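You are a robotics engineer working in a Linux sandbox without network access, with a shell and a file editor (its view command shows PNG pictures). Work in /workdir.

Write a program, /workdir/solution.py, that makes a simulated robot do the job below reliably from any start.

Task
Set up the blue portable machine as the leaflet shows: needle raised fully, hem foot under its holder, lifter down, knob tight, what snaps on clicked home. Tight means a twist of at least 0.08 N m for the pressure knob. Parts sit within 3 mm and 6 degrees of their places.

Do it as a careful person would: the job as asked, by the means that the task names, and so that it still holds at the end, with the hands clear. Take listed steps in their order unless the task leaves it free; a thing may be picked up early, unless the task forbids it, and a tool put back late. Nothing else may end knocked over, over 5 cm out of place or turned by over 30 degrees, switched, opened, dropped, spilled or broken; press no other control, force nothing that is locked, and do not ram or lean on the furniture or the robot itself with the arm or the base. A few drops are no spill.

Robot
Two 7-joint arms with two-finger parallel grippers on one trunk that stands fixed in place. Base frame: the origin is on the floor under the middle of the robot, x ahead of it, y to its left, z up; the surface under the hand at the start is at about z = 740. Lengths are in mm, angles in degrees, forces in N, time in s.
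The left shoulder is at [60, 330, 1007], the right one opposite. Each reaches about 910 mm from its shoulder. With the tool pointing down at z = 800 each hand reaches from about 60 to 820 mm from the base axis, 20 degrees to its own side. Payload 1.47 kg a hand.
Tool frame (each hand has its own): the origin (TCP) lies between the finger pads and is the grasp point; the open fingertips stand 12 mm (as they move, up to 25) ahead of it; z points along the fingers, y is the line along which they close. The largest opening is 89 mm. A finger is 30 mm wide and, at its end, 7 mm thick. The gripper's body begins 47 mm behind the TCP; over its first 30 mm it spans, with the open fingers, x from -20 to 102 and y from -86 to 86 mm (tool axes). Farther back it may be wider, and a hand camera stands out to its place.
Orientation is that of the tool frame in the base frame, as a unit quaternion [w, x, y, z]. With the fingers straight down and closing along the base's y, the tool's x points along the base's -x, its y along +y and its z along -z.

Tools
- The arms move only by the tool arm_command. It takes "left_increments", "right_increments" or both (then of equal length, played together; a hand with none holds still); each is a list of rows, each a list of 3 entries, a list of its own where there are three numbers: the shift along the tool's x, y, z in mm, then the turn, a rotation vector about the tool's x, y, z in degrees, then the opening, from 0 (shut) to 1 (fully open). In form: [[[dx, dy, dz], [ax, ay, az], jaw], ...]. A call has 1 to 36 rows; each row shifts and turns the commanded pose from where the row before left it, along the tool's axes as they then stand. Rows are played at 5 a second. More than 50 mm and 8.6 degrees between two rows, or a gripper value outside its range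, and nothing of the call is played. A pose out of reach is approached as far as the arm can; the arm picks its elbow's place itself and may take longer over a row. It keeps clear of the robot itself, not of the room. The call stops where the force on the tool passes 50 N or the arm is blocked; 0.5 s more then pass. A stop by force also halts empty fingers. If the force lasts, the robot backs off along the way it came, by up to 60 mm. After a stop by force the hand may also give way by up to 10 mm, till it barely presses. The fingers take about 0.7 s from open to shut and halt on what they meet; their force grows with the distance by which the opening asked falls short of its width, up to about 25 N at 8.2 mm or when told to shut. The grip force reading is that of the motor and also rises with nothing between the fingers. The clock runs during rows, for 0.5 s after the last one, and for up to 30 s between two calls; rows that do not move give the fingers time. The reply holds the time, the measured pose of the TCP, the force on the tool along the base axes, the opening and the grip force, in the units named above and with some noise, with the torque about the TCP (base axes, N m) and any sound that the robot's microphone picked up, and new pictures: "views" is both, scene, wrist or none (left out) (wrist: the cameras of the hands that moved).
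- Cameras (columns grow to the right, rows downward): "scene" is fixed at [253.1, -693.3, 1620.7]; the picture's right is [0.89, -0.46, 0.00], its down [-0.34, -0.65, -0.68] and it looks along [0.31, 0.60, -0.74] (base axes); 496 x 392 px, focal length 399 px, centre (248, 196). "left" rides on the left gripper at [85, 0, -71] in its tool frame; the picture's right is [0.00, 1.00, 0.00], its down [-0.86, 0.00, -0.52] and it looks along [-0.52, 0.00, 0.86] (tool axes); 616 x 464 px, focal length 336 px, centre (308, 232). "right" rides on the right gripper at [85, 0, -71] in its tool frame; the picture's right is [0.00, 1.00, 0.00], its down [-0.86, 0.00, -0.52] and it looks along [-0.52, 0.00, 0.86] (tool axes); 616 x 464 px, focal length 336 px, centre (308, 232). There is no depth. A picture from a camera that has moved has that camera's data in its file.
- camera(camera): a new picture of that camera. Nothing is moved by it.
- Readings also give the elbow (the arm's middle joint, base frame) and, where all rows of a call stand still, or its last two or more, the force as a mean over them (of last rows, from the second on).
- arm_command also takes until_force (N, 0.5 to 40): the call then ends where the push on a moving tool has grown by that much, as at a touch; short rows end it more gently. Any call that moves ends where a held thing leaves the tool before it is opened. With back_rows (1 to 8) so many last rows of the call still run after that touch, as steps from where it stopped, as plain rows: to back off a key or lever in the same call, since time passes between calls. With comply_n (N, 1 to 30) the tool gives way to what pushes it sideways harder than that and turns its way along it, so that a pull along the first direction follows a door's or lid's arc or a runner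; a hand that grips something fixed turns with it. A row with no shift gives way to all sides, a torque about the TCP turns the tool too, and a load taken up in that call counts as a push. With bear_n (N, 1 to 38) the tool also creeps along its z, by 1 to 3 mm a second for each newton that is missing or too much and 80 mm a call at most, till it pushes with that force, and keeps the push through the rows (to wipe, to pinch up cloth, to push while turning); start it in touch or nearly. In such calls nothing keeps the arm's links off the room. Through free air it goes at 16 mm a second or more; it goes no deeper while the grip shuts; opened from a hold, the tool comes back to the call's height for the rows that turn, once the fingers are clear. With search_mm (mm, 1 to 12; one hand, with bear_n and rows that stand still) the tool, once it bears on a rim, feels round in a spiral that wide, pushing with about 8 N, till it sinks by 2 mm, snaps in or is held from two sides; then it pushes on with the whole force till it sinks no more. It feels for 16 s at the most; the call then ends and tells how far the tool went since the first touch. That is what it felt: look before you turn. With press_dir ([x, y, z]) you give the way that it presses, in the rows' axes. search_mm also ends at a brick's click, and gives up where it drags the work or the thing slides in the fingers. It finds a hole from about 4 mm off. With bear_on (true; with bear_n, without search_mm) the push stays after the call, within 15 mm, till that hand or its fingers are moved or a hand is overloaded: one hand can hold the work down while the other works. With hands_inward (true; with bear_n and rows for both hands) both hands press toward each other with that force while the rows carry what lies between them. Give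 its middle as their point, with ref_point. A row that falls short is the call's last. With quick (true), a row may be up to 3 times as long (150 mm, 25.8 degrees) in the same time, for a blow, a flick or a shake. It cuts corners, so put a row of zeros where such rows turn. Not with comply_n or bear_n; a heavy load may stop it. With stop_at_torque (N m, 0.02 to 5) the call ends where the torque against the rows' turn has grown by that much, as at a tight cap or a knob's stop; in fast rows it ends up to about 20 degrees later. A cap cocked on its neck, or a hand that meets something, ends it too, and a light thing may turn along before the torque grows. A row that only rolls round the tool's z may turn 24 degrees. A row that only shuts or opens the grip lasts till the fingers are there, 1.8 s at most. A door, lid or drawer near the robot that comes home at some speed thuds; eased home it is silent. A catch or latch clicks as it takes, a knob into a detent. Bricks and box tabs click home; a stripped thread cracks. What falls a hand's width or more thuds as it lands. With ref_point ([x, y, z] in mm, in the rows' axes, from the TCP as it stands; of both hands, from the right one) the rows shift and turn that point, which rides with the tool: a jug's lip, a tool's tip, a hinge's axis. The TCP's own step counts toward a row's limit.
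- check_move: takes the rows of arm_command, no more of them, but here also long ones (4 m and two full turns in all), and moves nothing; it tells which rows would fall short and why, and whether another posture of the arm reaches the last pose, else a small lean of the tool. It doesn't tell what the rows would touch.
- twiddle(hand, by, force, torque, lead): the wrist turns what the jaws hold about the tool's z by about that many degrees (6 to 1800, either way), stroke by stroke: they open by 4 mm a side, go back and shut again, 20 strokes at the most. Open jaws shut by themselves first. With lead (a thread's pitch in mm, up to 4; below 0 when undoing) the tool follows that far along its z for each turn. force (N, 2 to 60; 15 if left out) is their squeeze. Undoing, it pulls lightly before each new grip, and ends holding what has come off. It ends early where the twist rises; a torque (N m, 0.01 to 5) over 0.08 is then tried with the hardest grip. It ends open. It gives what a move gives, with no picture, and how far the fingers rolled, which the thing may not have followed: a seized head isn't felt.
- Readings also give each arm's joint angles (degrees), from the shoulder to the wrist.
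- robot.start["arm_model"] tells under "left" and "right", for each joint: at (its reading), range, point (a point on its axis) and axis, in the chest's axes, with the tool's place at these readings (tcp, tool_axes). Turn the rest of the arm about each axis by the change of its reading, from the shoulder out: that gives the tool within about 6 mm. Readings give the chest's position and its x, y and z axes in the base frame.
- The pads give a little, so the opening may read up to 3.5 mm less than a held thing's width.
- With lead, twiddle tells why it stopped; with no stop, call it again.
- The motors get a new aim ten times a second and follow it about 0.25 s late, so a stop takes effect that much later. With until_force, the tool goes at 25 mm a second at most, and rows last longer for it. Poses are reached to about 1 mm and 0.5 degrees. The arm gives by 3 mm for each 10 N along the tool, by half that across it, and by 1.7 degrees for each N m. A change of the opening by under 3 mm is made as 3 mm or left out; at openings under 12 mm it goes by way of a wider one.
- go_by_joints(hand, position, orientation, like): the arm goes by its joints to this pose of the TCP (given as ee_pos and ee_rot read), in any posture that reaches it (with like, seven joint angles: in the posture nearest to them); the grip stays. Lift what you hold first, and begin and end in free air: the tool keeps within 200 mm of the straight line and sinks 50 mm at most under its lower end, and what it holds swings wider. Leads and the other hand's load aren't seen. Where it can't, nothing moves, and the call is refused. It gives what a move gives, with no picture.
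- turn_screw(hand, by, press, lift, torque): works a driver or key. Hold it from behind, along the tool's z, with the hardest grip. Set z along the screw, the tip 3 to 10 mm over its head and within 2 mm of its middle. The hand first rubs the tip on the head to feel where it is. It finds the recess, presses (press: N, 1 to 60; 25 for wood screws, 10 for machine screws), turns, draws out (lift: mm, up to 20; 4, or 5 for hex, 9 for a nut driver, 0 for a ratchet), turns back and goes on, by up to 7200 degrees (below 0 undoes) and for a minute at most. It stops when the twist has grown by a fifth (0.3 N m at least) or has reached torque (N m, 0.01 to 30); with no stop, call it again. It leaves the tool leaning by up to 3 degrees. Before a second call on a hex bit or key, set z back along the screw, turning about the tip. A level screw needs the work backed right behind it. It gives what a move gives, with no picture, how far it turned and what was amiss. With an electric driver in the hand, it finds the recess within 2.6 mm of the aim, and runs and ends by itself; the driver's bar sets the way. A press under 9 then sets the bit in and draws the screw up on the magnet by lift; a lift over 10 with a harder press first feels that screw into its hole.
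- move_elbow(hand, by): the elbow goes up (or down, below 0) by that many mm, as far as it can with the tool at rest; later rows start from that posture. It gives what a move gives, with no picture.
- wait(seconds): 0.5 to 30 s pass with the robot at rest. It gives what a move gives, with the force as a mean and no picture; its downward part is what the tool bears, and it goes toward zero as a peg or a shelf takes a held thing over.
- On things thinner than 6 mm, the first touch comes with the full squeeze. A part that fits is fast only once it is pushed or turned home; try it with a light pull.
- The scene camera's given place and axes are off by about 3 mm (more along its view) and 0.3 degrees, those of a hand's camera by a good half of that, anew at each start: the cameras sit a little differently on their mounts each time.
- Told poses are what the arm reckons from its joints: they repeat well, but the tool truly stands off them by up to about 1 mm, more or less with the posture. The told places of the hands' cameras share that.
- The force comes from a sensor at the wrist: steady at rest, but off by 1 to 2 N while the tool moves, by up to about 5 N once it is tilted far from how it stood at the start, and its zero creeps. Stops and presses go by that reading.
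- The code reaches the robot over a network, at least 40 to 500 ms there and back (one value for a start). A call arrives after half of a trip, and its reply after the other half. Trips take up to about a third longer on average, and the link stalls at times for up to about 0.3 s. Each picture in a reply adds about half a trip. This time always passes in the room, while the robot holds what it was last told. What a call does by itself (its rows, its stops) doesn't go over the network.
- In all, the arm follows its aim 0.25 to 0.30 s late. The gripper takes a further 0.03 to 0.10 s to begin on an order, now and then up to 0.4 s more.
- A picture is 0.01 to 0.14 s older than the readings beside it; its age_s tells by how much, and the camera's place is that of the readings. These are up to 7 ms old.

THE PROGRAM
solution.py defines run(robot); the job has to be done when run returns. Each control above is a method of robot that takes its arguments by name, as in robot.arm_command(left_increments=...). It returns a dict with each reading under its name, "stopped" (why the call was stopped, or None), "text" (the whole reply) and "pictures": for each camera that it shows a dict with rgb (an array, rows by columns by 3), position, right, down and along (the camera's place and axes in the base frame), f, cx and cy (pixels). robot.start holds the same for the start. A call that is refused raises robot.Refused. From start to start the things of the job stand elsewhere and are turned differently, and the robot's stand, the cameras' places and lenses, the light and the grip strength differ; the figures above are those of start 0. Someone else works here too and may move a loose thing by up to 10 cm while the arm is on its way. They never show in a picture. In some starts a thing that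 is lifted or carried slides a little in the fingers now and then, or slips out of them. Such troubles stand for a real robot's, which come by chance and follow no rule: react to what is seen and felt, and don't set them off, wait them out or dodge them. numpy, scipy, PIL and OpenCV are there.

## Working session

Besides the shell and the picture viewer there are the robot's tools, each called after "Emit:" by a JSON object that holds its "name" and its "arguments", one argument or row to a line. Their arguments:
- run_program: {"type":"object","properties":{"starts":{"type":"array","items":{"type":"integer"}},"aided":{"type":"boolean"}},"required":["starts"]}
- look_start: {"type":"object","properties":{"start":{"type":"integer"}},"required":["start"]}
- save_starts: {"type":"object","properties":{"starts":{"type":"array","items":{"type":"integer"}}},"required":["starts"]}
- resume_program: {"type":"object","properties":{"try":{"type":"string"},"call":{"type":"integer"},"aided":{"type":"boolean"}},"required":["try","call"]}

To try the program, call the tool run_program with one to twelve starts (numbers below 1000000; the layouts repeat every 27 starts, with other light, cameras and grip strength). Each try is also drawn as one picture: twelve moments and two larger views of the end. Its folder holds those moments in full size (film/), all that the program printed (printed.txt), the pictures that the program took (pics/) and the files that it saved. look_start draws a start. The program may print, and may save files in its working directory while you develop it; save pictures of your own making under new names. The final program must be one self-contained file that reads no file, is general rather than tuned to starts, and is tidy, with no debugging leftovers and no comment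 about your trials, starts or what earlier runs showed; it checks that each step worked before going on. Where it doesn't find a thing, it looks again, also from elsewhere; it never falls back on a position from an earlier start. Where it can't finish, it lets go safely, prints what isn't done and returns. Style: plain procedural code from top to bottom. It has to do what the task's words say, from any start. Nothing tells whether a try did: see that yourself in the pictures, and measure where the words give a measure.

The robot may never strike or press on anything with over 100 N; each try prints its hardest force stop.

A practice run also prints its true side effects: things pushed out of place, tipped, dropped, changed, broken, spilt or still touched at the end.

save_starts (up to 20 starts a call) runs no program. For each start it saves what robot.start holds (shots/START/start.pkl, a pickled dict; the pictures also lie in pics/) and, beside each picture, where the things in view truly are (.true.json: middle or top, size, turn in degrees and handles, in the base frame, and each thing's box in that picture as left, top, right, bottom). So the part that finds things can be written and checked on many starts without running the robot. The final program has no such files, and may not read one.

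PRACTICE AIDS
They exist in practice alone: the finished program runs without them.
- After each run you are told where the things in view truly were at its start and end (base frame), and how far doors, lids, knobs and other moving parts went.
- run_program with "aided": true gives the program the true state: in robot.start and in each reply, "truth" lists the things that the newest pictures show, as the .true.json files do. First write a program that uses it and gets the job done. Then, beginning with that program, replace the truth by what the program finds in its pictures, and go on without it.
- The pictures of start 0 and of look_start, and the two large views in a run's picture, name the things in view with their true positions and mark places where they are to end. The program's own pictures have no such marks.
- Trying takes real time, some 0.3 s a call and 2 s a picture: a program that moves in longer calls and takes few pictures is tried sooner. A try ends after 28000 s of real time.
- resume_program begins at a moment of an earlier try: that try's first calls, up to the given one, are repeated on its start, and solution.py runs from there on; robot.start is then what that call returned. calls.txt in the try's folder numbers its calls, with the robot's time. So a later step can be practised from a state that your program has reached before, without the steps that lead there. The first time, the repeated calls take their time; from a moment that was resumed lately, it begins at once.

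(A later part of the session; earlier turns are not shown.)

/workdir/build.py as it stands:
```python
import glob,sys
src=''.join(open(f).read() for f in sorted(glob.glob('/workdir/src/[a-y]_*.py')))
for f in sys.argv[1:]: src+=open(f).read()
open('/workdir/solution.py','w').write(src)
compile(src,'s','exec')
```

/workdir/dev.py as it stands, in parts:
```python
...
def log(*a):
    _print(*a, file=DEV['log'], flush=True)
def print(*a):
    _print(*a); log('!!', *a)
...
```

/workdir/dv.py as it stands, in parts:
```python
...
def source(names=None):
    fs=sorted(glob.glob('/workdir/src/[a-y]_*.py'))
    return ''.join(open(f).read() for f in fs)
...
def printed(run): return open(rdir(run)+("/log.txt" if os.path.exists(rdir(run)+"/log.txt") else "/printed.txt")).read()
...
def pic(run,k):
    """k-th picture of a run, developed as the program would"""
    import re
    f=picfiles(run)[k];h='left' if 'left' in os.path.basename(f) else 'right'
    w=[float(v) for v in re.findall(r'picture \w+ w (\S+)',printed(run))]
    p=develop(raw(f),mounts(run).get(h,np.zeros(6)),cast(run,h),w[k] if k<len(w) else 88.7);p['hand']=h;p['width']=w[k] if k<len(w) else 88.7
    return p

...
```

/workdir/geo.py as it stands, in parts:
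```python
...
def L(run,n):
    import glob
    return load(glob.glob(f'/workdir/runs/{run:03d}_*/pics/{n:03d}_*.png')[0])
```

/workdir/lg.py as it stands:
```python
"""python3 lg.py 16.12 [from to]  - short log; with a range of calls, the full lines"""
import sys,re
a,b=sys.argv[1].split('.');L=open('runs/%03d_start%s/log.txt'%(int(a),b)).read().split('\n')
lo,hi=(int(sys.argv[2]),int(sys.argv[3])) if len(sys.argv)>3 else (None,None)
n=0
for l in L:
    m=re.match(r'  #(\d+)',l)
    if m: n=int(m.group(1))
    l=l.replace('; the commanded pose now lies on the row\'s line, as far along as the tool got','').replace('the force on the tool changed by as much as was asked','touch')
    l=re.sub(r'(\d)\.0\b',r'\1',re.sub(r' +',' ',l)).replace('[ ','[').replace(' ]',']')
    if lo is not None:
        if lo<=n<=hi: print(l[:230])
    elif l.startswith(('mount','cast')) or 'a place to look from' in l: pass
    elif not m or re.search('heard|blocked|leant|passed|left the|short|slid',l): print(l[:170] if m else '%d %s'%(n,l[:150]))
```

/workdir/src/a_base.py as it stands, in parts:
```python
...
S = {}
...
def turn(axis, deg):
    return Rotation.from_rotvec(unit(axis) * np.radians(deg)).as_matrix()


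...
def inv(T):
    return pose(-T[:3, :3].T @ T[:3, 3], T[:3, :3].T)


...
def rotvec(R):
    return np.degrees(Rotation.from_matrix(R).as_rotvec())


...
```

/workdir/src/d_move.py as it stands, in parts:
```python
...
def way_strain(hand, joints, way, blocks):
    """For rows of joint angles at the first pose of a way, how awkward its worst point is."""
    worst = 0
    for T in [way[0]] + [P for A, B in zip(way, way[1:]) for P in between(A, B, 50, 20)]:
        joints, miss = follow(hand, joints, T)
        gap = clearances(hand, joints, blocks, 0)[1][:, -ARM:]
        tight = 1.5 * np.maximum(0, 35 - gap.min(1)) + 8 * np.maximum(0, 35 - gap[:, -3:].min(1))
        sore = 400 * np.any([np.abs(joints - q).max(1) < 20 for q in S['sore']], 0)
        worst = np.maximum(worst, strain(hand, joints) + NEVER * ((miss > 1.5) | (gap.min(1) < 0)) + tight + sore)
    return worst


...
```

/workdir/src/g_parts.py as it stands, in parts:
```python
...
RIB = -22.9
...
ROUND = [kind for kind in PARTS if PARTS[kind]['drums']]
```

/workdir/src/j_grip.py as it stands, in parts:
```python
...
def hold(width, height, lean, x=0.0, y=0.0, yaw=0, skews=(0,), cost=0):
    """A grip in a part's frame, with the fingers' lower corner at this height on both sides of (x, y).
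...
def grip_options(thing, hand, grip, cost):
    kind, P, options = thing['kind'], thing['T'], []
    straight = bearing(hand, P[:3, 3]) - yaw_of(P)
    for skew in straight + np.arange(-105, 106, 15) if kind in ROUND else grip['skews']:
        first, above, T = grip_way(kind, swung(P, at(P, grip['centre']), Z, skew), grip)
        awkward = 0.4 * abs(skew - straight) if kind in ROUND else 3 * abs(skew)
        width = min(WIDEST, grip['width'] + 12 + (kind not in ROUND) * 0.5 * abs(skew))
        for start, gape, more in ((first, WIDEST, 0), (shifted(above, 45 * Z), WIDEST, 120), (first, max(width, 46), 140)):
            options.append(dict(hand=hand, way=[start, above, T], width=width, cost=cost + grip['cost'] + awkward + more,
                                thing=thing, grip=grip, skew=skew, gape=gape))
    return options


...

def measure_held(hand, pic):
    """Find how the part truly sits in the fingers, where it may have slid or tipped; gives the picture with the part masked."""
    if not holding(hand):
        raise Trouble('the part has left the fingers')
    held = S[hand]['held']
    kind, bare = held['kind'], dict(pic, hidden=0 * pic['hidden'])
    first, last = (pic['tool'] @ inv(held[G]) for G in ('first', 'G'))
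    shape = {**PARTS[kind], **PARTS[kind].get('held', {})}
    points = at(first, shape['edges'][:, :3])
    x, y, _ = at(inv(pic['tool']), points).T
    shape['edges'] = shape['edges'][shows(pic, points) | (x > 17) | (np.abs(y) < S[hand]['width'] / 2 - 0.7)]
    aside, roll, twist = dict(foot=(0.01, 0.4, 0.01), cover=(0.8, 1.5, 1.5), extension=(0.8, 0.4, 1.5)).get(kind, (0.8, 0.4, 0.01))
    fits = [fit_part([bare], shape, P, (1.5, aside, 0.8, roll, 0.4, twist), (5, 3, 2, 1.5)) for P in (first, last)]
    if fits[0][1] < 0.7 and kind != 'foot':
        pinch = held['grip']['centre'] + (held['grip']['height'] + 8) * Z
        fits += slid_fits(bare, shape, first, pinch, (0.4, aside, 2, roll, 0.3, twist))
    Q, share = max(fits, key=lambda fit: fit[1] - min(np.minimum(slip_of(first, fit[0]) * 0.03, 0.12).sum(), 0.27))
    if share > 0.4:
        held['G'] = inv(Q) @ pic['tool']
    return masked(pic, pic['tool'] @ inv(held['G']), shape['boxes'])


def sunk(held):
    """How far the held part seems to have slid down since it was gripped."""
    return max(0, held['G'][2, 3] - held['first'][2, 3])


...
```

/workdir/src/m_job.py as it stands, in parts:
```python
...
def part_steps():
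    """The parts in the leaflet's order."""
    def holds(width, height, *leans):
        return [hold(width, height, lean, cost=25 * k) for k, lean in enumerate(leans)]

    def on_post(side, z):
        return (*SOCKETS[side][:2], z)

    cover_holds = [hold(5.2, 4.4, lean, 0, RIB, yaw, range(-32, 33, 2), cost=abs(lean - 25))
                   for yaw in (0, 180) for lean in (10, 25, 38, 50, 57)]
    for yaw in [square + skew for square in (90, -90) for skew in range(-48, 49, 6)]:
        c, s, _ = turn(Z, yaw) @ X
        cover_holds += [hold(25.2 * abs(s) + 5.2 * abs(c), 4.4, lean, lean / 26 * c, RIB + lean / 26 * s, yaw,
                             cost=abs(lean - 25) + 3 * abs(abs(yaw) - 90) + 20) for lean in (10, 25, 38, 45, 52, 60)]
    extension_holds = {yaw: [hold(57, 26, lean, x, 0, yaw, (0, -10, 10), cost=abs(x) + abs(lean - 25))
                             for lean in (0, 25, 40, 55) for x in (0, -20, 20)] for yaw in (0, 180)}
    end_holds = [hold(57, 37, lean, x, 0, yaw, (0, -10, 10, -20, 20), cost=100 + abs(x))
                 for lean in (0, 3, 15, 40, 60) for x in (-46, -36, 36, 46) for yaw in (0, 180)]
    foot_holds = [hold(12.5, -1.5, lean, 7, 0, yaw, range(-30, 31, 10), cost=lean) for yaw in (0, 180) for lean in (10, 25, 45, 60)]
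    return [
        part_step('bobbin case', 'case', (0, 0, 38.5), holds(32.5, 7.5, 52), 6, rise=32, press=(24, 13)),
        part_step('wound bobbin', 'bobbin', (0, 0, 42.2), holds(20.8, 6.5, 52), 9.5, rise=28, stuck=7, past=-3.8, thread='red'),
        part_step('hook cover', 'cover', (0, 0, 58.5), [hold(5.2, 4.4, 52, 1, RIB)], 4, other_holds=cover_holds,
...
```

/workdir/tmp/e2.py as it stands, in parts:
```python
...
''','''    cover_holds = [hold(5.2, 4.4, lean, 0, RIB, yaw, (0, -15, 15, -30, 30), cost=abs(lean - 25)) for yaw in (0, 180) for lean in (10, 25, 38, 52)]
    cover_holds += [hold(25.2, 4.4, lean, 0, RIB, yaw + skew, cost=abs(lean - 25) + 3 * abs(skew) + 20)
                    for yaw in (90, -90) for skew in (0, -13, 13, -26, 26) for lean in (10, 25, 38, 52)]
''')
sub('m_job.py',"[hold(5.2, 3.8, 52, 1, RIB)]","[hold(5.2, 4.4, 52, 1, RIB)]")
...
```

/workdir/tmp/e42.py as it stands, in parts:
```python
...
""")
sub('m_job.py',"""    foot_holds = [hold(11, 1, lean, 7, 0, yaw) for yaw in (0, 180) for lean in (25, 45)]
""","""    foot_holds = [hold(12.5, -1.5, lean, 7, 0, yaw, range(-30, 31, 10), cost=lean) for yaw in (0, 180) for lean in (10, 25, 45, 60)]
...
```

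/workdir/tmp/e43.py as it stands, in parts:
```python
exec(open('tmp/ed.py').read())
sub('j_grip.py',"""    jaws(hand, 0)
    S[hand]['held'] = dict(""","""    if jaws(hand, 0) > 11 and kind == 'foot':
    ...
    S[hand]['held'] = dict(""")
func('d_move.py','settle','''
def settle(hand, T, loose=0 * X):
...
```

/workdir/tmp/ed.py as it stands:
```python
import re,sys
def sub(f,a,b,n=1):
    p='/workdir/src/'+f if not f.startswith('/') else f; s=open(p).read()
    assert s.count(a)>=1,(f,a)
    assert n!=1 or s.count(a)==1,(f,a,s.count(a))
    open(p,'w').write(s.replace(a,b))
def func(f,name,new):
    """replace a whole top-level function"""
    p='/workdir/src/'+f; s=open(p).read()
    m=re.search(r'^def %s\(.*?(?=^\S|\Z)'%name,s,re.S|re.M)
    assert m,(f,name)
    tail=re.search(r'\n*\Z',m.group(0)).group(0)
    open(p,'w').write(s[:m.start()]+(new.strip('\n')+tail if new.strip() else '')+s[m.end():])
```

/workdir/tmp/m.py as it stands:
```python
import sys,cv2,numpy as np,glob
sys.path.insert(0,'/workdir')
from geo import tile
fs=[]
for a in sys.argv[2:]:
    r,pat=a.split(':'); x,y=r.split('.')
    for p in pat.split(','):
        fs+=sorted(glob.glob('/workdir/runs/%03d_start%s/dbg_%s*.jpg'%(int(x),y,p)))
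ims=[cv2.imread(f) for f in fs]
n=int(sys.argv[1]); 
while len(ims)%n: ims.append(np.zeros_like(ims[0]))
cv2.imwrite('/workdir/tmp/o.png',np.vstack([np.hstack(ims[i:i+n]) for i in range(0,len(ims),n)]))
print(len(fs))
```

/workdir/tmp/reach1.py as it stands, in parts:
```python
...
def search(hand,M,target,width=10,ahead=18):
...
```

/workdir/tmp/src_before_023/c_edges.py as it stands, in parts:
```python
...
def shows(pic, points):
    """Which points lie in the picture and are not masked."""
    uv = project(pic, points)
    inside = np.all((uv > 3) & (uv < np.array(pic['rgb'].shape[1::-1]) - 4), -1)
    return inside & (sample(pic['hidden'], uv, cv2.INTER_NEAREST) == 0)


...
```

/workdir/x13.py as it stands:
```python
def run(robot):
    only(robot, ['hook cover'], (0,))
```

```bash
cd /workdir && python3 - <<'E'
import sys; sys.path.insert(0,'tmp')
from ed import *
sub('m_job.py',"""    for yaw in [square + skew for square in (90, -90) for skew in range(-48, 49, 6)]:
        c, s, _ = turn(Z, yaw) @ X
        cover_holds += [hold(25.2 * abs(s) + 5.2 * abs(c), 4.4, lean, lean / 26 * c, RIB + lean / 26 * s, yaw,
                             cost=abs(lean - 25) + 3 * abs(abs(yaw) - 90) + 20) for lean in (10, 25, 38, 45, 52, 60)]
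""","""    cover_holds += [hold(25.2, 4.4, lean, 0, RIB, yaw + skew, cost=abs(lean - 25) + 3 * abs(skew) + 20)
                    for yaw in (90, -90) for skew in range(-27, 28, 9) for lean in (10, 25, 38, 52, 60)]
""")
sub('m_job.py',"""range(-32, 33, 2), cost=abs(lean - 25))
                   for yaw in (0, 180) for lean in (10, 25, 38, 50, 57)]""","""range(-57, 58, 3), cost=abs(lean - 25))
                   for yaw in (0, 180) for lean in (10, 25, 38, 50, 56, 62)]""")
sub('j_grip.py',"(kind not in ROUND) * 0.5 * abs(skew))","(kind not in ROUND) * min(0.5 * abs(skew), 18))")
sub('d_move.py',"tight = 1.5 * np.maximum(0, 35 - gap.min(1)) + 8 * np.maximum(0, 35 - gap[:, -3:].min(1))","tight = np.interp(gap.min(1), (0, 12, 35), (450, 35, 0)) + 8 * np.maximum(0, 35 - gap[:, -3:].min(1))")
E
python3 lg.py 42.30 118 134 | cut -c1-180| sed 's/ tz [-0-9.]*//'; python3 lg.py 42.30 165 216 | cut -c1-180 | sed 's/ tz [-0-9.]*//'
```

```text
 #118 t202 l [751.2 135. 1096.5] F [0.9 -0.5 1.5] w 45.5 
 #119 t207 l [766.1 394.7 984.9] F [0. -0.5 1.] w 45.5 travel 
 #120 t208 l [833.7 164.7 823.5] F [0.2 -0.2 2.6] w 45.5 
 #121 t210 l [822.2 147.3 831.6] F [-0.3 -0.1 2.7] w 45.5 
 #122 t211 l [822.4 147.8 831.3] F [-0.2 0.1 2.8] w 45.5 
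begin_at the hook cover 9.6s ('left', 'cost 893', 'head -71 lean 50', [-19, 78, 56, 51, -8, 48, -75])
 #123 t212 l [822.4 147.8 831.3] F [-0.2 0.1 2.8] w 45.5 
 #124 P20 picture left w 45.5
notice 1.5s cover(845,74,740|-51 0.88)
locate cover [845.2 74.1 740. -0. -0. -51.1] 1.00 
 #125 t216 l [823.7 70. 791.2] F [2. 1.3 1.9] w 27.6 
 #126 t217 l [823.6 69.9 791.2] F [2.5 1.1 2.2] w 27.6 
 #127 P21 picture left w 27.6
locate cover [845.3 74.1 740. -0. -0. -51.1] 0.93 
 #128 t218 l [825. 68.7 791.4] F [3.1 2.1 1.6] w 27.6 
 #129 t220 l [823.2 67.8 780.5] F [-0.4 0.5 2.6] w 27.6 until_force=6 stopped in row 4 (left hand): touch
 #130 t222 l [827. 68.5 791.5] F [-0.4 -0.1 2.6] w 27.6 
 #131 t222 l [824.3 70. 794.6] F [-0.3 0. 2.4] w 27.6 until_force=10 
 #132 t228 l [822.3 149.5 831.9] F [-0.3 0.3 2.6] w 27.6 until_force=10 
!! Trying again: the fingers met something on their way to the hook cover
 #133 t237 l [822.5 154.7 819.6] F [-0.7 0.2 3.2] w 27.6 travel 
 #134 t239 l [822.4 154.7 819.4] F [-0.6 0.4 3.2] w 45.5 
begin_at the hook cover 8.4s ('left', 'cost 893', 'head -73 lean 57', [-21, 81, 56, 50, 2, 48, -86])
 #165 t284 l [530.5 192. 793.4] F [1.4 -0.9 2.3] w 5.9 
 #166 t287 l [532. 192.6 770.6] F [1.1 -0.6 3.3] w 5.9 until_force=4 stopped in row 9 (left hand): touch
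 #167 t288 l [532. 192.6 770.5] F [1.2 -0.3 2.7] w 11.9 
 #168 t290 l [531.6 192.7 797.7] F [1.2 -0.5 2.6] w 11.9 
 #169 t293 l [439.8 313.6 1130.7] F [0.8 -0.3 1.4] w 11.9 travel 
 #170 t296 r [559.6 -103.4 1026.9] F [0.8 -0.7 0.6] w 88.9 travel 
 #171 t298 r [458.2 215.1 825.] F [1.2 -0.8 0.9] w 88.9 
 #172 t300 r [458.2 215.6 825.2] F [1.5 -0.9 0.7] w 88.9 
begin_at the hook cover 0.3s ('right', 'cost 92', 'head 0 lean 51', [72, 42, -10, 94, -68, 44, 118])
 #173 t301 r [458.8 215.8 825.2] F [1.3 -1. 0.9] w 88.9 
 #174 P26 picture right w 88.9
notice 2.1s bobbin(520,355,743|0 1.00 ) cover(543,215,739|0 0.91) knob(627,319,743|0 0.66)
locate cover [543.7 215.2 740. 0. 0. -0.4] 0.98 
 #175 t306 r [533.1 192.2 790.5] F [1.3 -0.7 1.] w 16.8 
 #176 t307 r [533. 192.2 790.6] F [1.4 -0.7 0.9] w 16.8 
 #177 P27 picture right w 16.8
locate cover [543.7 215.2 740. -0. 0. -0.4] 0.88 
 #178 t308 r [534.2 191.6 790.5] F [1.2 -0.8 0.8] w 16.8 
 #179 t310 r [533.9 193.3 771.1] F [1.3 -0.9 0.9] w 16.8 until_force=6 
 #180 t311 r [533.2 192.2 771.2] F [1.2 -0.6 0.8] w 16.8 
 #181 t312 r [534.6 192.8 771.1] F [1.2 -0.7 0.6] w 16.8 
 #182 t313 r [533.4 192.8 771.5] F [1.1 -0.8 0.7] w 16.8 
 #183 t314 r [533.7 192.4 771.4] F [1.3 -0.7 1.] w 16.8 
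 #184 t316 r [533.6 192.5 771.4] F [1.3 -0.7 0.9] w 5.9 
 #185 t317 r [534.7 192.1 790.7] F [1. -0.9 0.5] w 5.9 
 #186 t318 r [533.2 191.7 815.9] F [1.4 -0.8 0.7] w 5.9 
 #187 t320 r [533.2 191.6 857.5] F [1.3 -0.8 0.4] w 5.9 travel 
 #188 t321 r [571.8 111.5 854.4] F [1.6 -0.9 1.1] w 5.9 
begin_at the place of the hook cover 0.2s ('right', 'cost 77', 'head 0 lean 51', [66, 36, -22, 102, -73, 26, 114])
 #189 t322 r [572.1 111.5 854.7] F [1.1 -0.7 0.5] w 5.9 
 #190 P28 picture right w 5.9
held moved [-0.9 -1.3 -0.6 -0.9 -0. -0.2] 0.85
marks [-4.1 -0.4 -0.2 0.7] 0.84 M [639.6 134.3 739.8] 0.79
 #191 t324 r [631.3 112.3 845.2] F [1. -0.8 0.8] w 5.9 
 #192 t325 r [631.1 112.3 845.4] F [0.9 -0.8 0.9] w 5.9 
 #193 P29 picture right w 5.9
held moved [-0.8 -1.3 -0.8 -0.7 0. -0.1] 0.85
 #194 t326 r [631.1 112.3 846.5] F [1.2 -0.7 0.7] w 5.9 
 #195 t328 r [631.1 112.8 837.7] F [1.1 -0.6 1.4] w 5.9 until_force=6 
 #196 t329 r [631.3 112.6 837.7] F [1.2 -0.6 1.1] w 5.9 
 #197 t330 r [630.7 112. 837.7] F [1.6 -0.3 2.7] w 5.9 
 #198 t331 r [630.7 112.1 837.6] F [1.3 -0.4 3.6] w 5.9 
 height 7.2
 #199 t332 r [630.1 111.7 836.2] F [0.8 -1. 1.8] w 5.9 until_force=6 stopped in row 3 (right hand): touch
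 height 5.9
 #200 t350 r [628. 109.5 833.4] F [9.7 5.4 6.3] w 5.9 bear_n=10 search_mm=4 the right tool went since the first touch: [-2.8, -2.7, -2.8]
 #201 t351 r [626.5 108.9 834.2] F [9.7 6.3 1.9] w 5.9 bear_n=1 
 height 4.2
 #202 t353 r [626.6 109.3 834.2] F [2. 0.1 1.4] w 5.9 until_force=6 stopped in row 3 (right hand): touch
 height 4.3
 #203 t360 r [625.6 109.2 833.4] F [0.4 -1.3 3.7] w 5.9 bear_n=10 search_mm=4 the right tool went since the first touch: [-1.4, -0.4, -0.4] | stopped in row 6 (right hand):
 #204 t362 r [625.8 108.7 834.5] F [1.2 -0.8 0.8] w 5.9 bear_n=1 
 height 5.3
 #205 t364 r [626.5 109.4 833.4] F [0.7 -1.1 2.9] w 5.9 until_force=6 stopped in row 3 (right hand): touch
 height 4.2
 #206 t365 r [633.5 111.3 845.] F [1. -0.9 0.7] w 5.9 until_force=10 
 #207 t369 r [571.8 111.7 856.1] F [1.3 -0.8 0.6] w 5.9 until_force=10 
!! Trying again: the hook cover does not go in
 #208 t370 r [428.1 127.4 929.8] F [0.7 -0.7 0.9] w 5.9 travel 
 #209 t372 r [291.4 94.7 983.8] F [0.7 -0.2 0.8] w 5.9 
begin_at a place to look from 0.2s ('right', 'cost 111', 'head 30 lean 52', [50, -16, 17, 144, -76, 25, 102])
 #210 t373 r [291.8 95.1 984.2] F [0.6 -0.5 1.] w 5.9 
 #211 P30 picture right w 5.9
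held moved [-1.6 -1.2 -1. -0.8 0.1 0.6] 0.82
 #212 t375 r [365.2 68.6 894.8] F [0.9 -0.6 0.7] w 5.9 travel 
 #213 t376 r [400.7 0.1 812.2] F [1.3 -1.3 -0.4] w 5.9 
begin_at a bare place on the table 0.3s ('right', 'cost 44', 'head -40 lean 52', [71, 26, -7, 119, -54, 65, 142])
 #214 t377 r [400.5 -0.3 811.8] F [1.5 -1.1 -0.1] w 5.9 
 #215 P31 picture right w 5.9
held moved [-0.5 0.2 -5.5 0. 0. 0.6] 0.94
 #216 t379 r [399.5 0.5 798.9] F [1. -0.9 -0.5] w 5.9 
```

```bash
cd /workdir && ls runs/042_start30/dbg_0{28,29,30,31,32,36,37,38}* ; python3 tmp/m.py 4 42.30:028_held 42.30:028_marks 42.30:029_held 42.30:030_held 42.30:031_held 42.30:032_held; python3 lg.py 42.30 216 262 | grep -v "^ #" | cut -c1-150
```

```text
runs/042_start30/dbg_028_held.jpg
runs/042_start30/dbg_028_marks.jpg
runs/042_start30/dbg_029_held.jpg
runs/042_start30/dbg_030_held.jpg
runs/042_start30/dbg_031_held.jpg
runs/042_start30/dbg_032_loc.jpg
runs/042_start30/dbg_036_insp.jpg
runs/042_start30/dbg_037_insp.jpg
runs/042_start30/dbg_038_loc.jpg
5
begin_at the hook cover 0.3s ('right', 'cost 80', 'head -39 lean 52', [69, 32, 5, 107, -51, 77, 142])
notice 2.0s cover(421,11,740|-40 0.92)
locate cover [421.7 11. 740. 0. -0. -40.7] 1.00 
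locate cover [421.6 11. 740. 0. -0. -40.6] 0.88 
begin_at the place of the hook cover 0.3s ('right', 'cost 68', 'head 0 lean 52', [71, 37, -29, 103, -71, 23, 114])
held moved [-0.2 -0. -0.1 0.1 -0. 0.1] 0.97
marks [-2.7 -0.7 -0.1 0.6] 0.78 M [636.9 133.6 739.9] 1.39
held moved [-0.2 -0.1 -0. -0. -0. 0.] 0.91
 height 7.1
 height 1.1
 height 1.1
begin_at the place of the hook cover 0.1s ('right', 'cost 105', 'head 1 lean 52', [71, 36, -29, 104, -72, 23, 114])
inspect [0. -0. 2.6 -0.8 -1.7 -0.2] 0.90
pressed 28
begin_at the place of the hook cover 0.1s ('right', 'cost 115', 'head 1 lean 52', [71, 36, -29, 104, -72, 22, 114])
```

View /workdir/tmp/o.png

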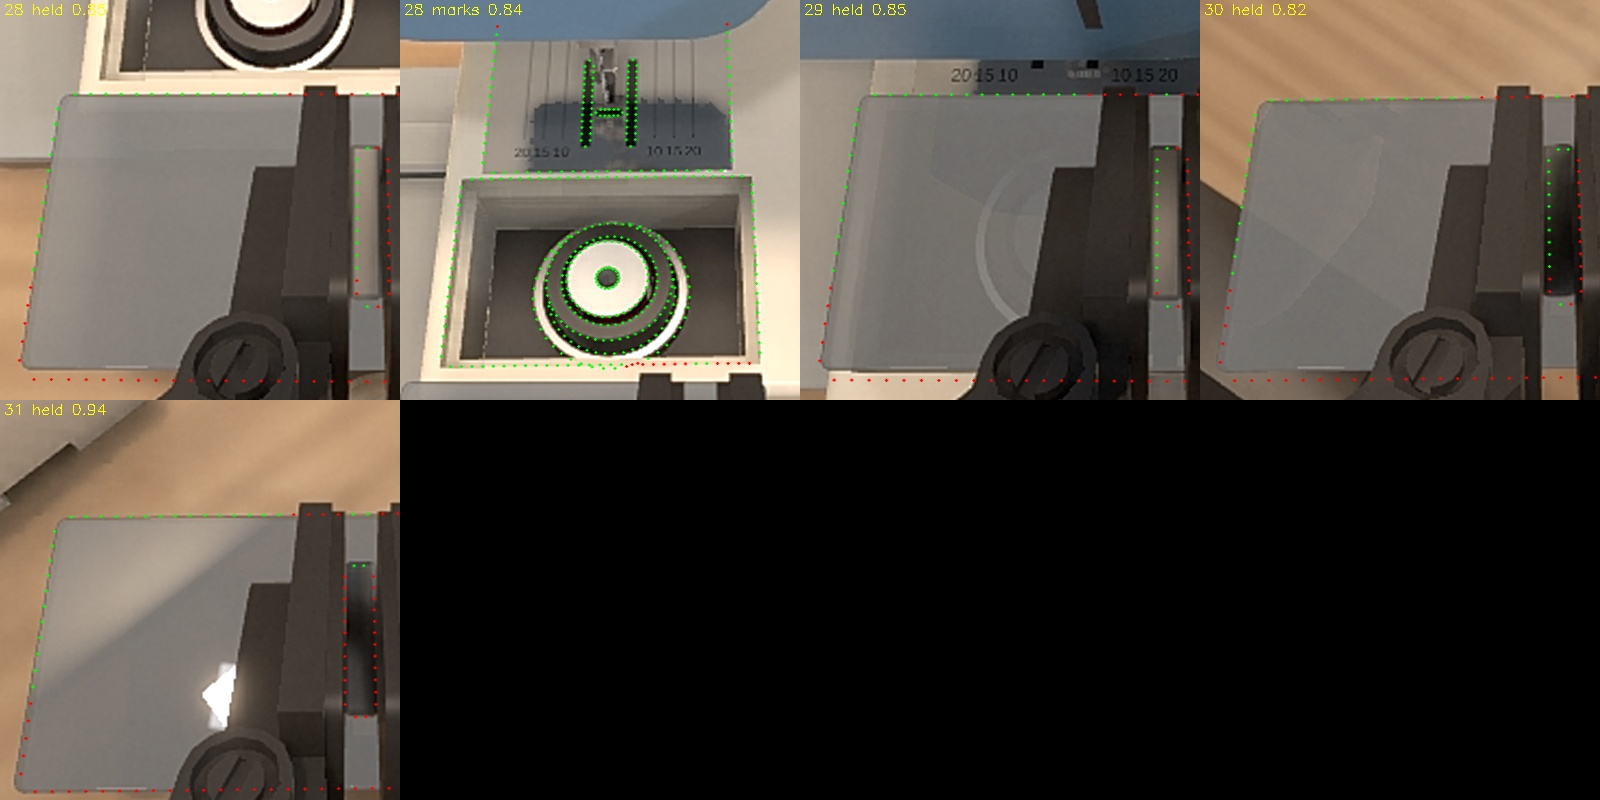

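```bash
cd /workdir && cat src/f_camera.py && cat dv.py | head -40
```

```text
# ---------------------------------------------------------------- the hand cameras

MOUNT = pose((85, 0, -70.8), np.array([[0, 1, 0], [-0.856, 0, -0.517], [-0.517, 0, 0.856]]).T)
OPEN_FINGERS = np.vstack([line(np.multiply(a, (1, s, 1)), np.multiply(b, (1, s, 1)), n) for s in (1, -1) for a, b, n in (
    ((-11.2, 44.35, 10.95), (11.2, 44.35, 10.95), 14), ((-14.15, 44.35, 7), (-14.15, 44.35, -22), 20),
    ((14.72, 52.28, 8.8), (14.72, 52.28, -1.2), 8), ((14.12, 46.85, 12.16), (14.12, 51.78, 12.16), 8),
    ((14.72, 53.2, -8), (14.72, 53.2, -23), 10))])


def veil(pic, corners):
    """Mark the outline of these points as hiding what lies behind."""
    hull = cv2.convexHull(np.clip(project(pic, corners), -9999, 9999).round().astype(np.int32))
    cv2.fillConvexPoly(pic['hidden'], hull, 1)
    cv2.polylines(pic['hidden'], [hull], True, 1, 5)


def corners_of(x0, x1, y0, y1, z0, z1):
    return np.array([(x, y, z) for x in (x0, x1) for y in (y0, y1) for z in (z0, z1)], float)


def colour_cast(pic):
    """How far the camera's tones are off, judged by the wooden table."""
    tones = pic['tone'][::4, ::4].reshape(-1, 3)
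    wood = (np.abs(tones[:, 0] - 0.3) < 0.22) & (np.abs(tones[:, 1] + 0.45) < 0.25)
    return np.median(tones[wood], 0) - vec(0.27, -0.37, 0) if wood.mean() > 0.05 else np.zeros(3)


def develop(raw, mount, cast, width):
    """A picture with its camera's true pose, the tool's pose, its tones and a mask of the fingers."""
    axes = Rotation.from_matrix(np.array([raw['right'], raw['down'], raw['along']]).T).as_matrix()
    told = pose(raw['position'], axes)
    rgb = np.ascontiguousarray(raw['rgb'][..., :3], np.uint8)
    pic = dict(rgb=rgb, soft=cv2.GaussianBlur(rgb.astype(np.float32), (0, 0), 0.7), f=raw['f'],
               centre=vec(raw['cx'], raw['cy']) - 0.5, T=told @ nudge(mount), tool=told @ inv(MOUNT),
               hidden=np.zeros(rgb.shape[:2], np.uint8))
    r, g, b = np.moveaxis(pic['soft'] + 4, -1, 0)
    pic['tone'] = (np.log(np.dstack([r / g, b / g, (r + g + b) / 335])) - cast).astype(np.float32)
    w, tip = width / 2, tip_depth(width)
    for side in (1, -1):
        for y0, y1, z0, z1 in ((w, w + 8, tip - 40, tip), (w + 2, w + 11, tip - 40, tip - 14), (w - 2, w + 60, tip - 62, tip - 38)):
            veil(pic, at(pic['tool'], corners_of(-15.5, 15.5, side * y0, side * y1, z0, z1)))
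    return pic


def look(hand):
    play(hand, [np.zeros(6)])
    return develop(S['robot'].camera(camera=hand)['pictures'][hand], S[hand]['mount'], S[hand]['cast'], S[hand]['width'])


def edge_support(pic, models, blur=1.0):
    """For each of many placed models, how much of it lies on edges of the picture (0 to 1)."""
    image = np.log(cv2.GaussianBlur(pic['soft'], (0, 0), blur) + 20)
    uv, along, normal = across(pic, models)
    cross = np.linalg.norm(sample(image, uv + blur * normal) - sample(image, uv - blur * normal), axis=-1)
    length = np.linalg.norm(sample(image, uv + blur * along) - sample(image, uv - blur * along), axis=-1)
    return np.mean(np.tanh(np.maximum(cross - length, 0) / 0.2) * shows(pic, models[..., :3]), -1)


def mount_error(pic):
    """How the camera truly sits on the hand, from the outline of the open fingers; None if they are not clear."""
    pic = dict(pic, T=MOUNT, hidden=0 * pic['hidden'])

    def fingers(x):
        return placed(MOUNT @ inv(MOUNT @ nudge(x)), OPEN_FINGERS)

    grid = [vec(a, b, c, 0, 0, 0) for a in range(-4, 5) for b in range(-4, 5) for c in range(-6, 7, 2)]
    first = grid[np.argmax(edge_support(pic, np.array([fingers(x) for x in grid]), 1.5))]
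    x, share = fit_edges([pic], lambda x: [fingers(x)], [2, 2, 3, 0.17, 0.17, 0.17], start=first)
    return x if share > 0.85 else None

"""offline helpers"""
import json,glob,pickle,os,sys
import numpy as np,cv2
from geo import tile
def source(names=None):
    fs=sorted(glob.glob('/workdir/src/[a-y]_*.py'))
    return ''.join(open(f).read() for f in fs)
exec(compile(source(),'src','exec'))
def raw(f):
    f=f.replace('.png','').replace('.json','')
    d=json.load(open(f+'.json'));d['rgb']=cv2.imread(f+'.png')[:,:,::-1].copy();return d
def rawn(run,n,h='*'):
    return raw(glob.glob(f'/workdir/runs/{run:03d}_*/pics/{n:03d}_{h}.png')[0])
def simple(d,x=np.zeros(6)):
    u,s,vt=np.linalg.svd(np.array([d['right'],d['down'],d['along']]).T)
    return dict(rgb=d['rgb'],T=pose(d['position'],u@vt)@nudge(x),f=d['f'],centre=vec(d['cx']-.5,d['cy']-.5),soft=cv2.GaussianBlur(d['rgb'].astype(np.float32),(0,0),0.7),hidden=np.zeros(d['rgb'].shape[:2],np.uint8))
def show(pic,models=(),ctr=None,r=50,s=6,gain=1.2,text=None):
    if isinstance(models,np.ndarray): models=[models]
    uvs=[project(pic,m[...,:3].reshape(-1,3)) for m in models]
    if r is None:
        o=np.zeros(2);size=(int(616*s),int(464*s))
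    else:
        if ctr is None: ctr=(uvs[0].max(0)+uvs[0].min(0))/2
        o=np.round(ctr)-r;size=(int(2*r*s),int(2*r*s))
    im=cv2.warpAffine(pic['rgb'][:,:,::-1],np.array([[s,0,-o[0]*s],[0,s,-o[1]*s]],float),size,flags=cv2.INTER_CUBIC)
    im=np.clip(255*(im/255.*gain)**0.8,0,255).astype(np.uint8)
    for uv,col in zip(uvs,[(0,255,0),(255,0,255),(0,255,255),(255,255,0),(0,0,255)]*9):
        for p in np.clip((uv-o)*s,-9999,9999): cv2.circle(im,(int(round(p[0]*8)),int(round(p[1]*8))),8,col,-1,cv2.LINE_AA,3)
    if text: cv2.putText(im,str(text),(3,14),0,0.5,(0,255,255),1)
    return im
np.set_printoptions(precision=2,suppress=True,linewidth=160)
def rdir(run):
    if isinstance(run,str) and '.' in run: a,b=run.split('.'); return '/workdir/runs/%03d_start%d'%(int(a),int(b))
    return glob.glob('/workdir/runs/%03d_*'%int(run))[0]
def picfiles(run): return sorted([f for f in glob.glob(rdir(run)+'/pics/*.png') if not os.path.basename(f).startswith('000_')],key=lambda f:int(os.path.basename(f).split('_')[0]))
def printed(run): return open(rdir(run)+("/log.txt" if os.path.exists(rdir(run)+"/log.txt") else "/printed.txt")).read()
def mounts(run):
    import re
    return {h:np.array(eval(v)) for h,v in re.findall(r'mount (\w+) (\[.*\])',printed(run))}
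def pic(run,k):
```

```bash
cd /workdir && sed -n 40,60p dv.py && cat > tmp/t34.py <<'E'
import sys,re; sys.path.insert(0,'.')
from dv import *
import dv
src=source(); a=src.index('def measure_held'); b=src.index('def sunk')
new=src[a:b].replace('def measure_held','def measure_new').replace("(np.abs(y) < S[hand]['width'] / 2 - 0.7)]","(np.abs(y) < S[hand]['width'] / 2 - 0.7) | (np.abs(y) > S[hand]['width'] / 2 + 36)]")
exec(new,dv.__dict__)
grip=part_steps()[2]['holds'][0]
for d in sorted(glob.glob('runs/04[12]_start*')+glob.glob('runs/034_start*')):
    run='%d.%s'%(int(d[5:8]),d.split('start')[1]); L=printed(run)
    if '===== fit hook cover' not in L: continue
    sec=L.split('===== fit hook cover')[1].split('=====')[0]
    on=False; out=[]; ls=sec.split('\n')
    for i,l in enumerate(ls):
        if l.startswith('begin_at'): on='place of the hook' in l
        m=re.search(r'P(\d+) picture (\w+) w (\S+)',l)
        if m and on and ls[i+1].startswith('held moved'):
            p=pic(run,int(m.group(1))); h=m.group(2); r=[]
            for f in (dv.measure_held,dv.measure_new):
                S[h]=dict(width=float(m.group(3)),held=dict(kind='cover',G=grip['G'],first=grip['G'],width=5.2,grip=grip))
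                f(h,p); D=grip['G']@inv(S[h]['held']['G']); r.append(np.r_[D[:3,3],rotvec(D[:3,:3])].round(1))
            if np.abs(r[0]-r[1]).max()>0.5 or np.abs(r[0]).max()>1.5: print(run,m.group(1),r[0],r[1])
            else: out.append(np.abs(r[0]-r[1]).max().round(1))
    print(run,'same',list(map(float,out)))
E
python3 tmp/t34.py
```

```text
def pic(run,k):
    """k-th picture of a run, developed as the program would"""
    import re
    f=picfiles(run)[k];h='left' if 'left' in os.path.basename(f) else 'right'
    w=[float(v) for v in re.findall(r'picture \w+ w (\S+)',printed(run))]
    p=develop(raw(f),mounts(run).get(h,np.zeros(6)),cast(run,h),w[k] if k<len(w) else 88.7);p['hand']=h;p['width']=w[k] if k<len(w) else 88.7
    return p

def truthof(run,k=None):
    """all things seen (latest) up to picture k"""
    T={}
    for f in sorted(glob.glob(rdir(run)+'/truth_*.json'),key=lambda f:int(f.split('_')[-1][:-5])):
        for t in json.load(open(f)):
            if not any(np.allclose(t['centre'],u['centre'],atol=2) for u in T.get(t['name'],[])): T.setdefault(t['name'],[]).append(t)
    return T
def machine_truth(run):
    import re
    return flat(*eval(re.search(r'machine (\[.*\])',printed(run)).group(1)))

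import functools
@functools.lru_cache(None)
34.11 same [0.2, 0.1]
34.17 same [0.1, 0.1]
34.18 same [0.1, 0.1]
34.19 same [0.0, 0.2]
34.27 22 [ 0.6 -0.2  0.2  0.1 -0.1 -0.8] [ 0.2  0.1 -0.5  0.2 -0.  -0. ]
34.27 same [0.5]
34.31 18 [-0.6  0.1  0.2  0.2 -0.1 -0.6] [-0.8 -0.   0.4  0.3 -0.1 -0. ]
34.31 same [0.1]
34.33 same [0.2, 0.1]
34.34 same [0.2, 0.4]
34.5 same [0.5, 0.4]
34.9 same [0.2, 0.2]
41.1 same [0.3, 0.3]
41.10 same [0.3, 0.5]
41.18 same [0.1, 0.1]
41.2 7 [ 1.1 -0.6 -7.  -0.6 -2.  -0. ] [ 1.1 -0.8 -6.9 -0.5 -2.1  0.1]
41.2 8 [ 1.  -0.6 -7.2 -0.5 -2.   0.3] [ 1.  -0.4 -7.9 -0.6 -6.   0.1]
41.2 same []
42.20 same []
42.21 same [0.4, 0.1]
42.22 same [0.2, 0.2]
42.23 18 [-0.1 -1.  -0.6 -0.8  0.1  0.2] [ 0.  -0.7 -1.2 -1.2  0.1  0. ]
42.23 same [0.3]
42.24 same [0.2, 0.2]
42.25 same [0.1, 0.2]
42.26 same [0.1, 0.3]
42.28 same [0.1, 0.0]
42.29 19 [ 1.   0.1 -0.1  0.5 -2.   0.4] [ 1.  -0.1 -0.1  0.2 -0.1 -0. ]
42.29 same [0.3]
42.30 28 [-0.9 -1.3 -0.6 -0.9 -0.  -0.2] [ 0.2  0.  -4.8  0.3  2.   0.1]
42.30 35 [-0.2 -0.1 -0.  -0.  -0.   0. ] [ 0.   0.2 -0.6 -0.1 -0.   0.1]
42.30 same [0.4, 0.4]
```

```bash
cd /workdir && python3 - <<'E'
import sys; sys.path.insert(0,'tmp')
from ed import *
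sub('j_grip.py',"""    shape['edges'] = shape['edges'][shows(pic, points) | (x > 17) | (np.abs(y) < S[hand]['width'] / 2 - 0.7)]
""","""    beside = np.abs(y) - S[hand]['width'] / 2
    shape['edges'] = shape['edges'][shows(pic, points) | (x > 17) | (beside < -0.7) | (beside > 36)]
""")
import glob,re
seen={}
for f in sorted(glob.glob('runs/0*_start*/log.txt')):
    L=open(f).read(); n=int(f.split('start')[1].split('/')[0])%27
    m=re.search(r'locate cover \[([^\]]*)\]',L); M=re.search(r'^machine \[([^\]]*)\]',L,re.M); b=re.search(r'begin_at the hook cover \S+ (\(.*lean \d+)',L)
    if m and M and b:
        c=[float(v) for v in m.group(1).split()]; M=eval(M.group(1)); seen[n]=(round(c[0]-M[0]),round(c[1]-M[1]),round(c[5]),b.group(1).replace("'",''))
for n in sorted(seen): print(n,seen[n])
E
python3 build.py dev.py x13.py
```

```text
0 (209, 32, -65, '(left, cost 110, head -65 lean 51')
1 (31, 351, -6, '(left, cost 44, head -5 lean 49')
2 (-171, 299, 158, '(left, cost 69, head 157 lean 41')
3 (203, -62, -51, '(left, cost 893, head -71 lean 50')
4 (-276, 135, -108, '(left, cost 53, head -107 lean 51')
5 (-113, 371, 126, '(left, cost 56, head 126 lean 48')
6 (-173, -2, 92, '(left, cost 411, head 92 lean 25')
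7 (-155, 81, -9, '(right, cost 54, head -9 lean 51')
8 (-159, 308, -96, '(left, cost 414, head 81 lean 20')
9 (75, 313, -50, '(left, cost 156, head -50 lean 52')
10 (234, 46, 23, '(left, cost 558, head -54 lean 38')
11 (-181, 330, 7, '(right, cost 192, head 7 lean 53')
12 (-170, 163, -33, '(right, cost 181, head -32 lean 52')
13 (-97, 188, 169, '(left, cost 85, head 173 lean 29')
14 (-209, 122, -74, '(left, cost 43, head -74 lean 51')
15 (45, 289, -71, '(left, cost 171, head -71 lean 52')
16 (-152, -5, -174, '(left, cost 410, head -84 lean 23')
17 (22, 192, 138, '(left, cost 418, head -42 lean 32')
18 (-48, 367, -75, '(left, cost 430, head 104 lean 27')
19 (18, 222, -120, '(left, cost 159, head -120 lean 53')
20 (186, -72, 52, '(left, cost 838, head -67 lean 54')
21 (75, 352, 56, '(left, cost 53, head 57 lean 42')
22 (-127, 103, 34, '(left, cost 417, head -146 lean 23')
23 (-289, -33, 77, '(left, cost 45, head 76 lean 52')
24 (209, 35, -135, '(left, cost 551, head -45 lean 51')
25 (-205, 143, -180, '(left, cost 128, head -179 lean 52')
26 (-236, 158, 164, '(left, cost 189, head 163 lean 52')
```

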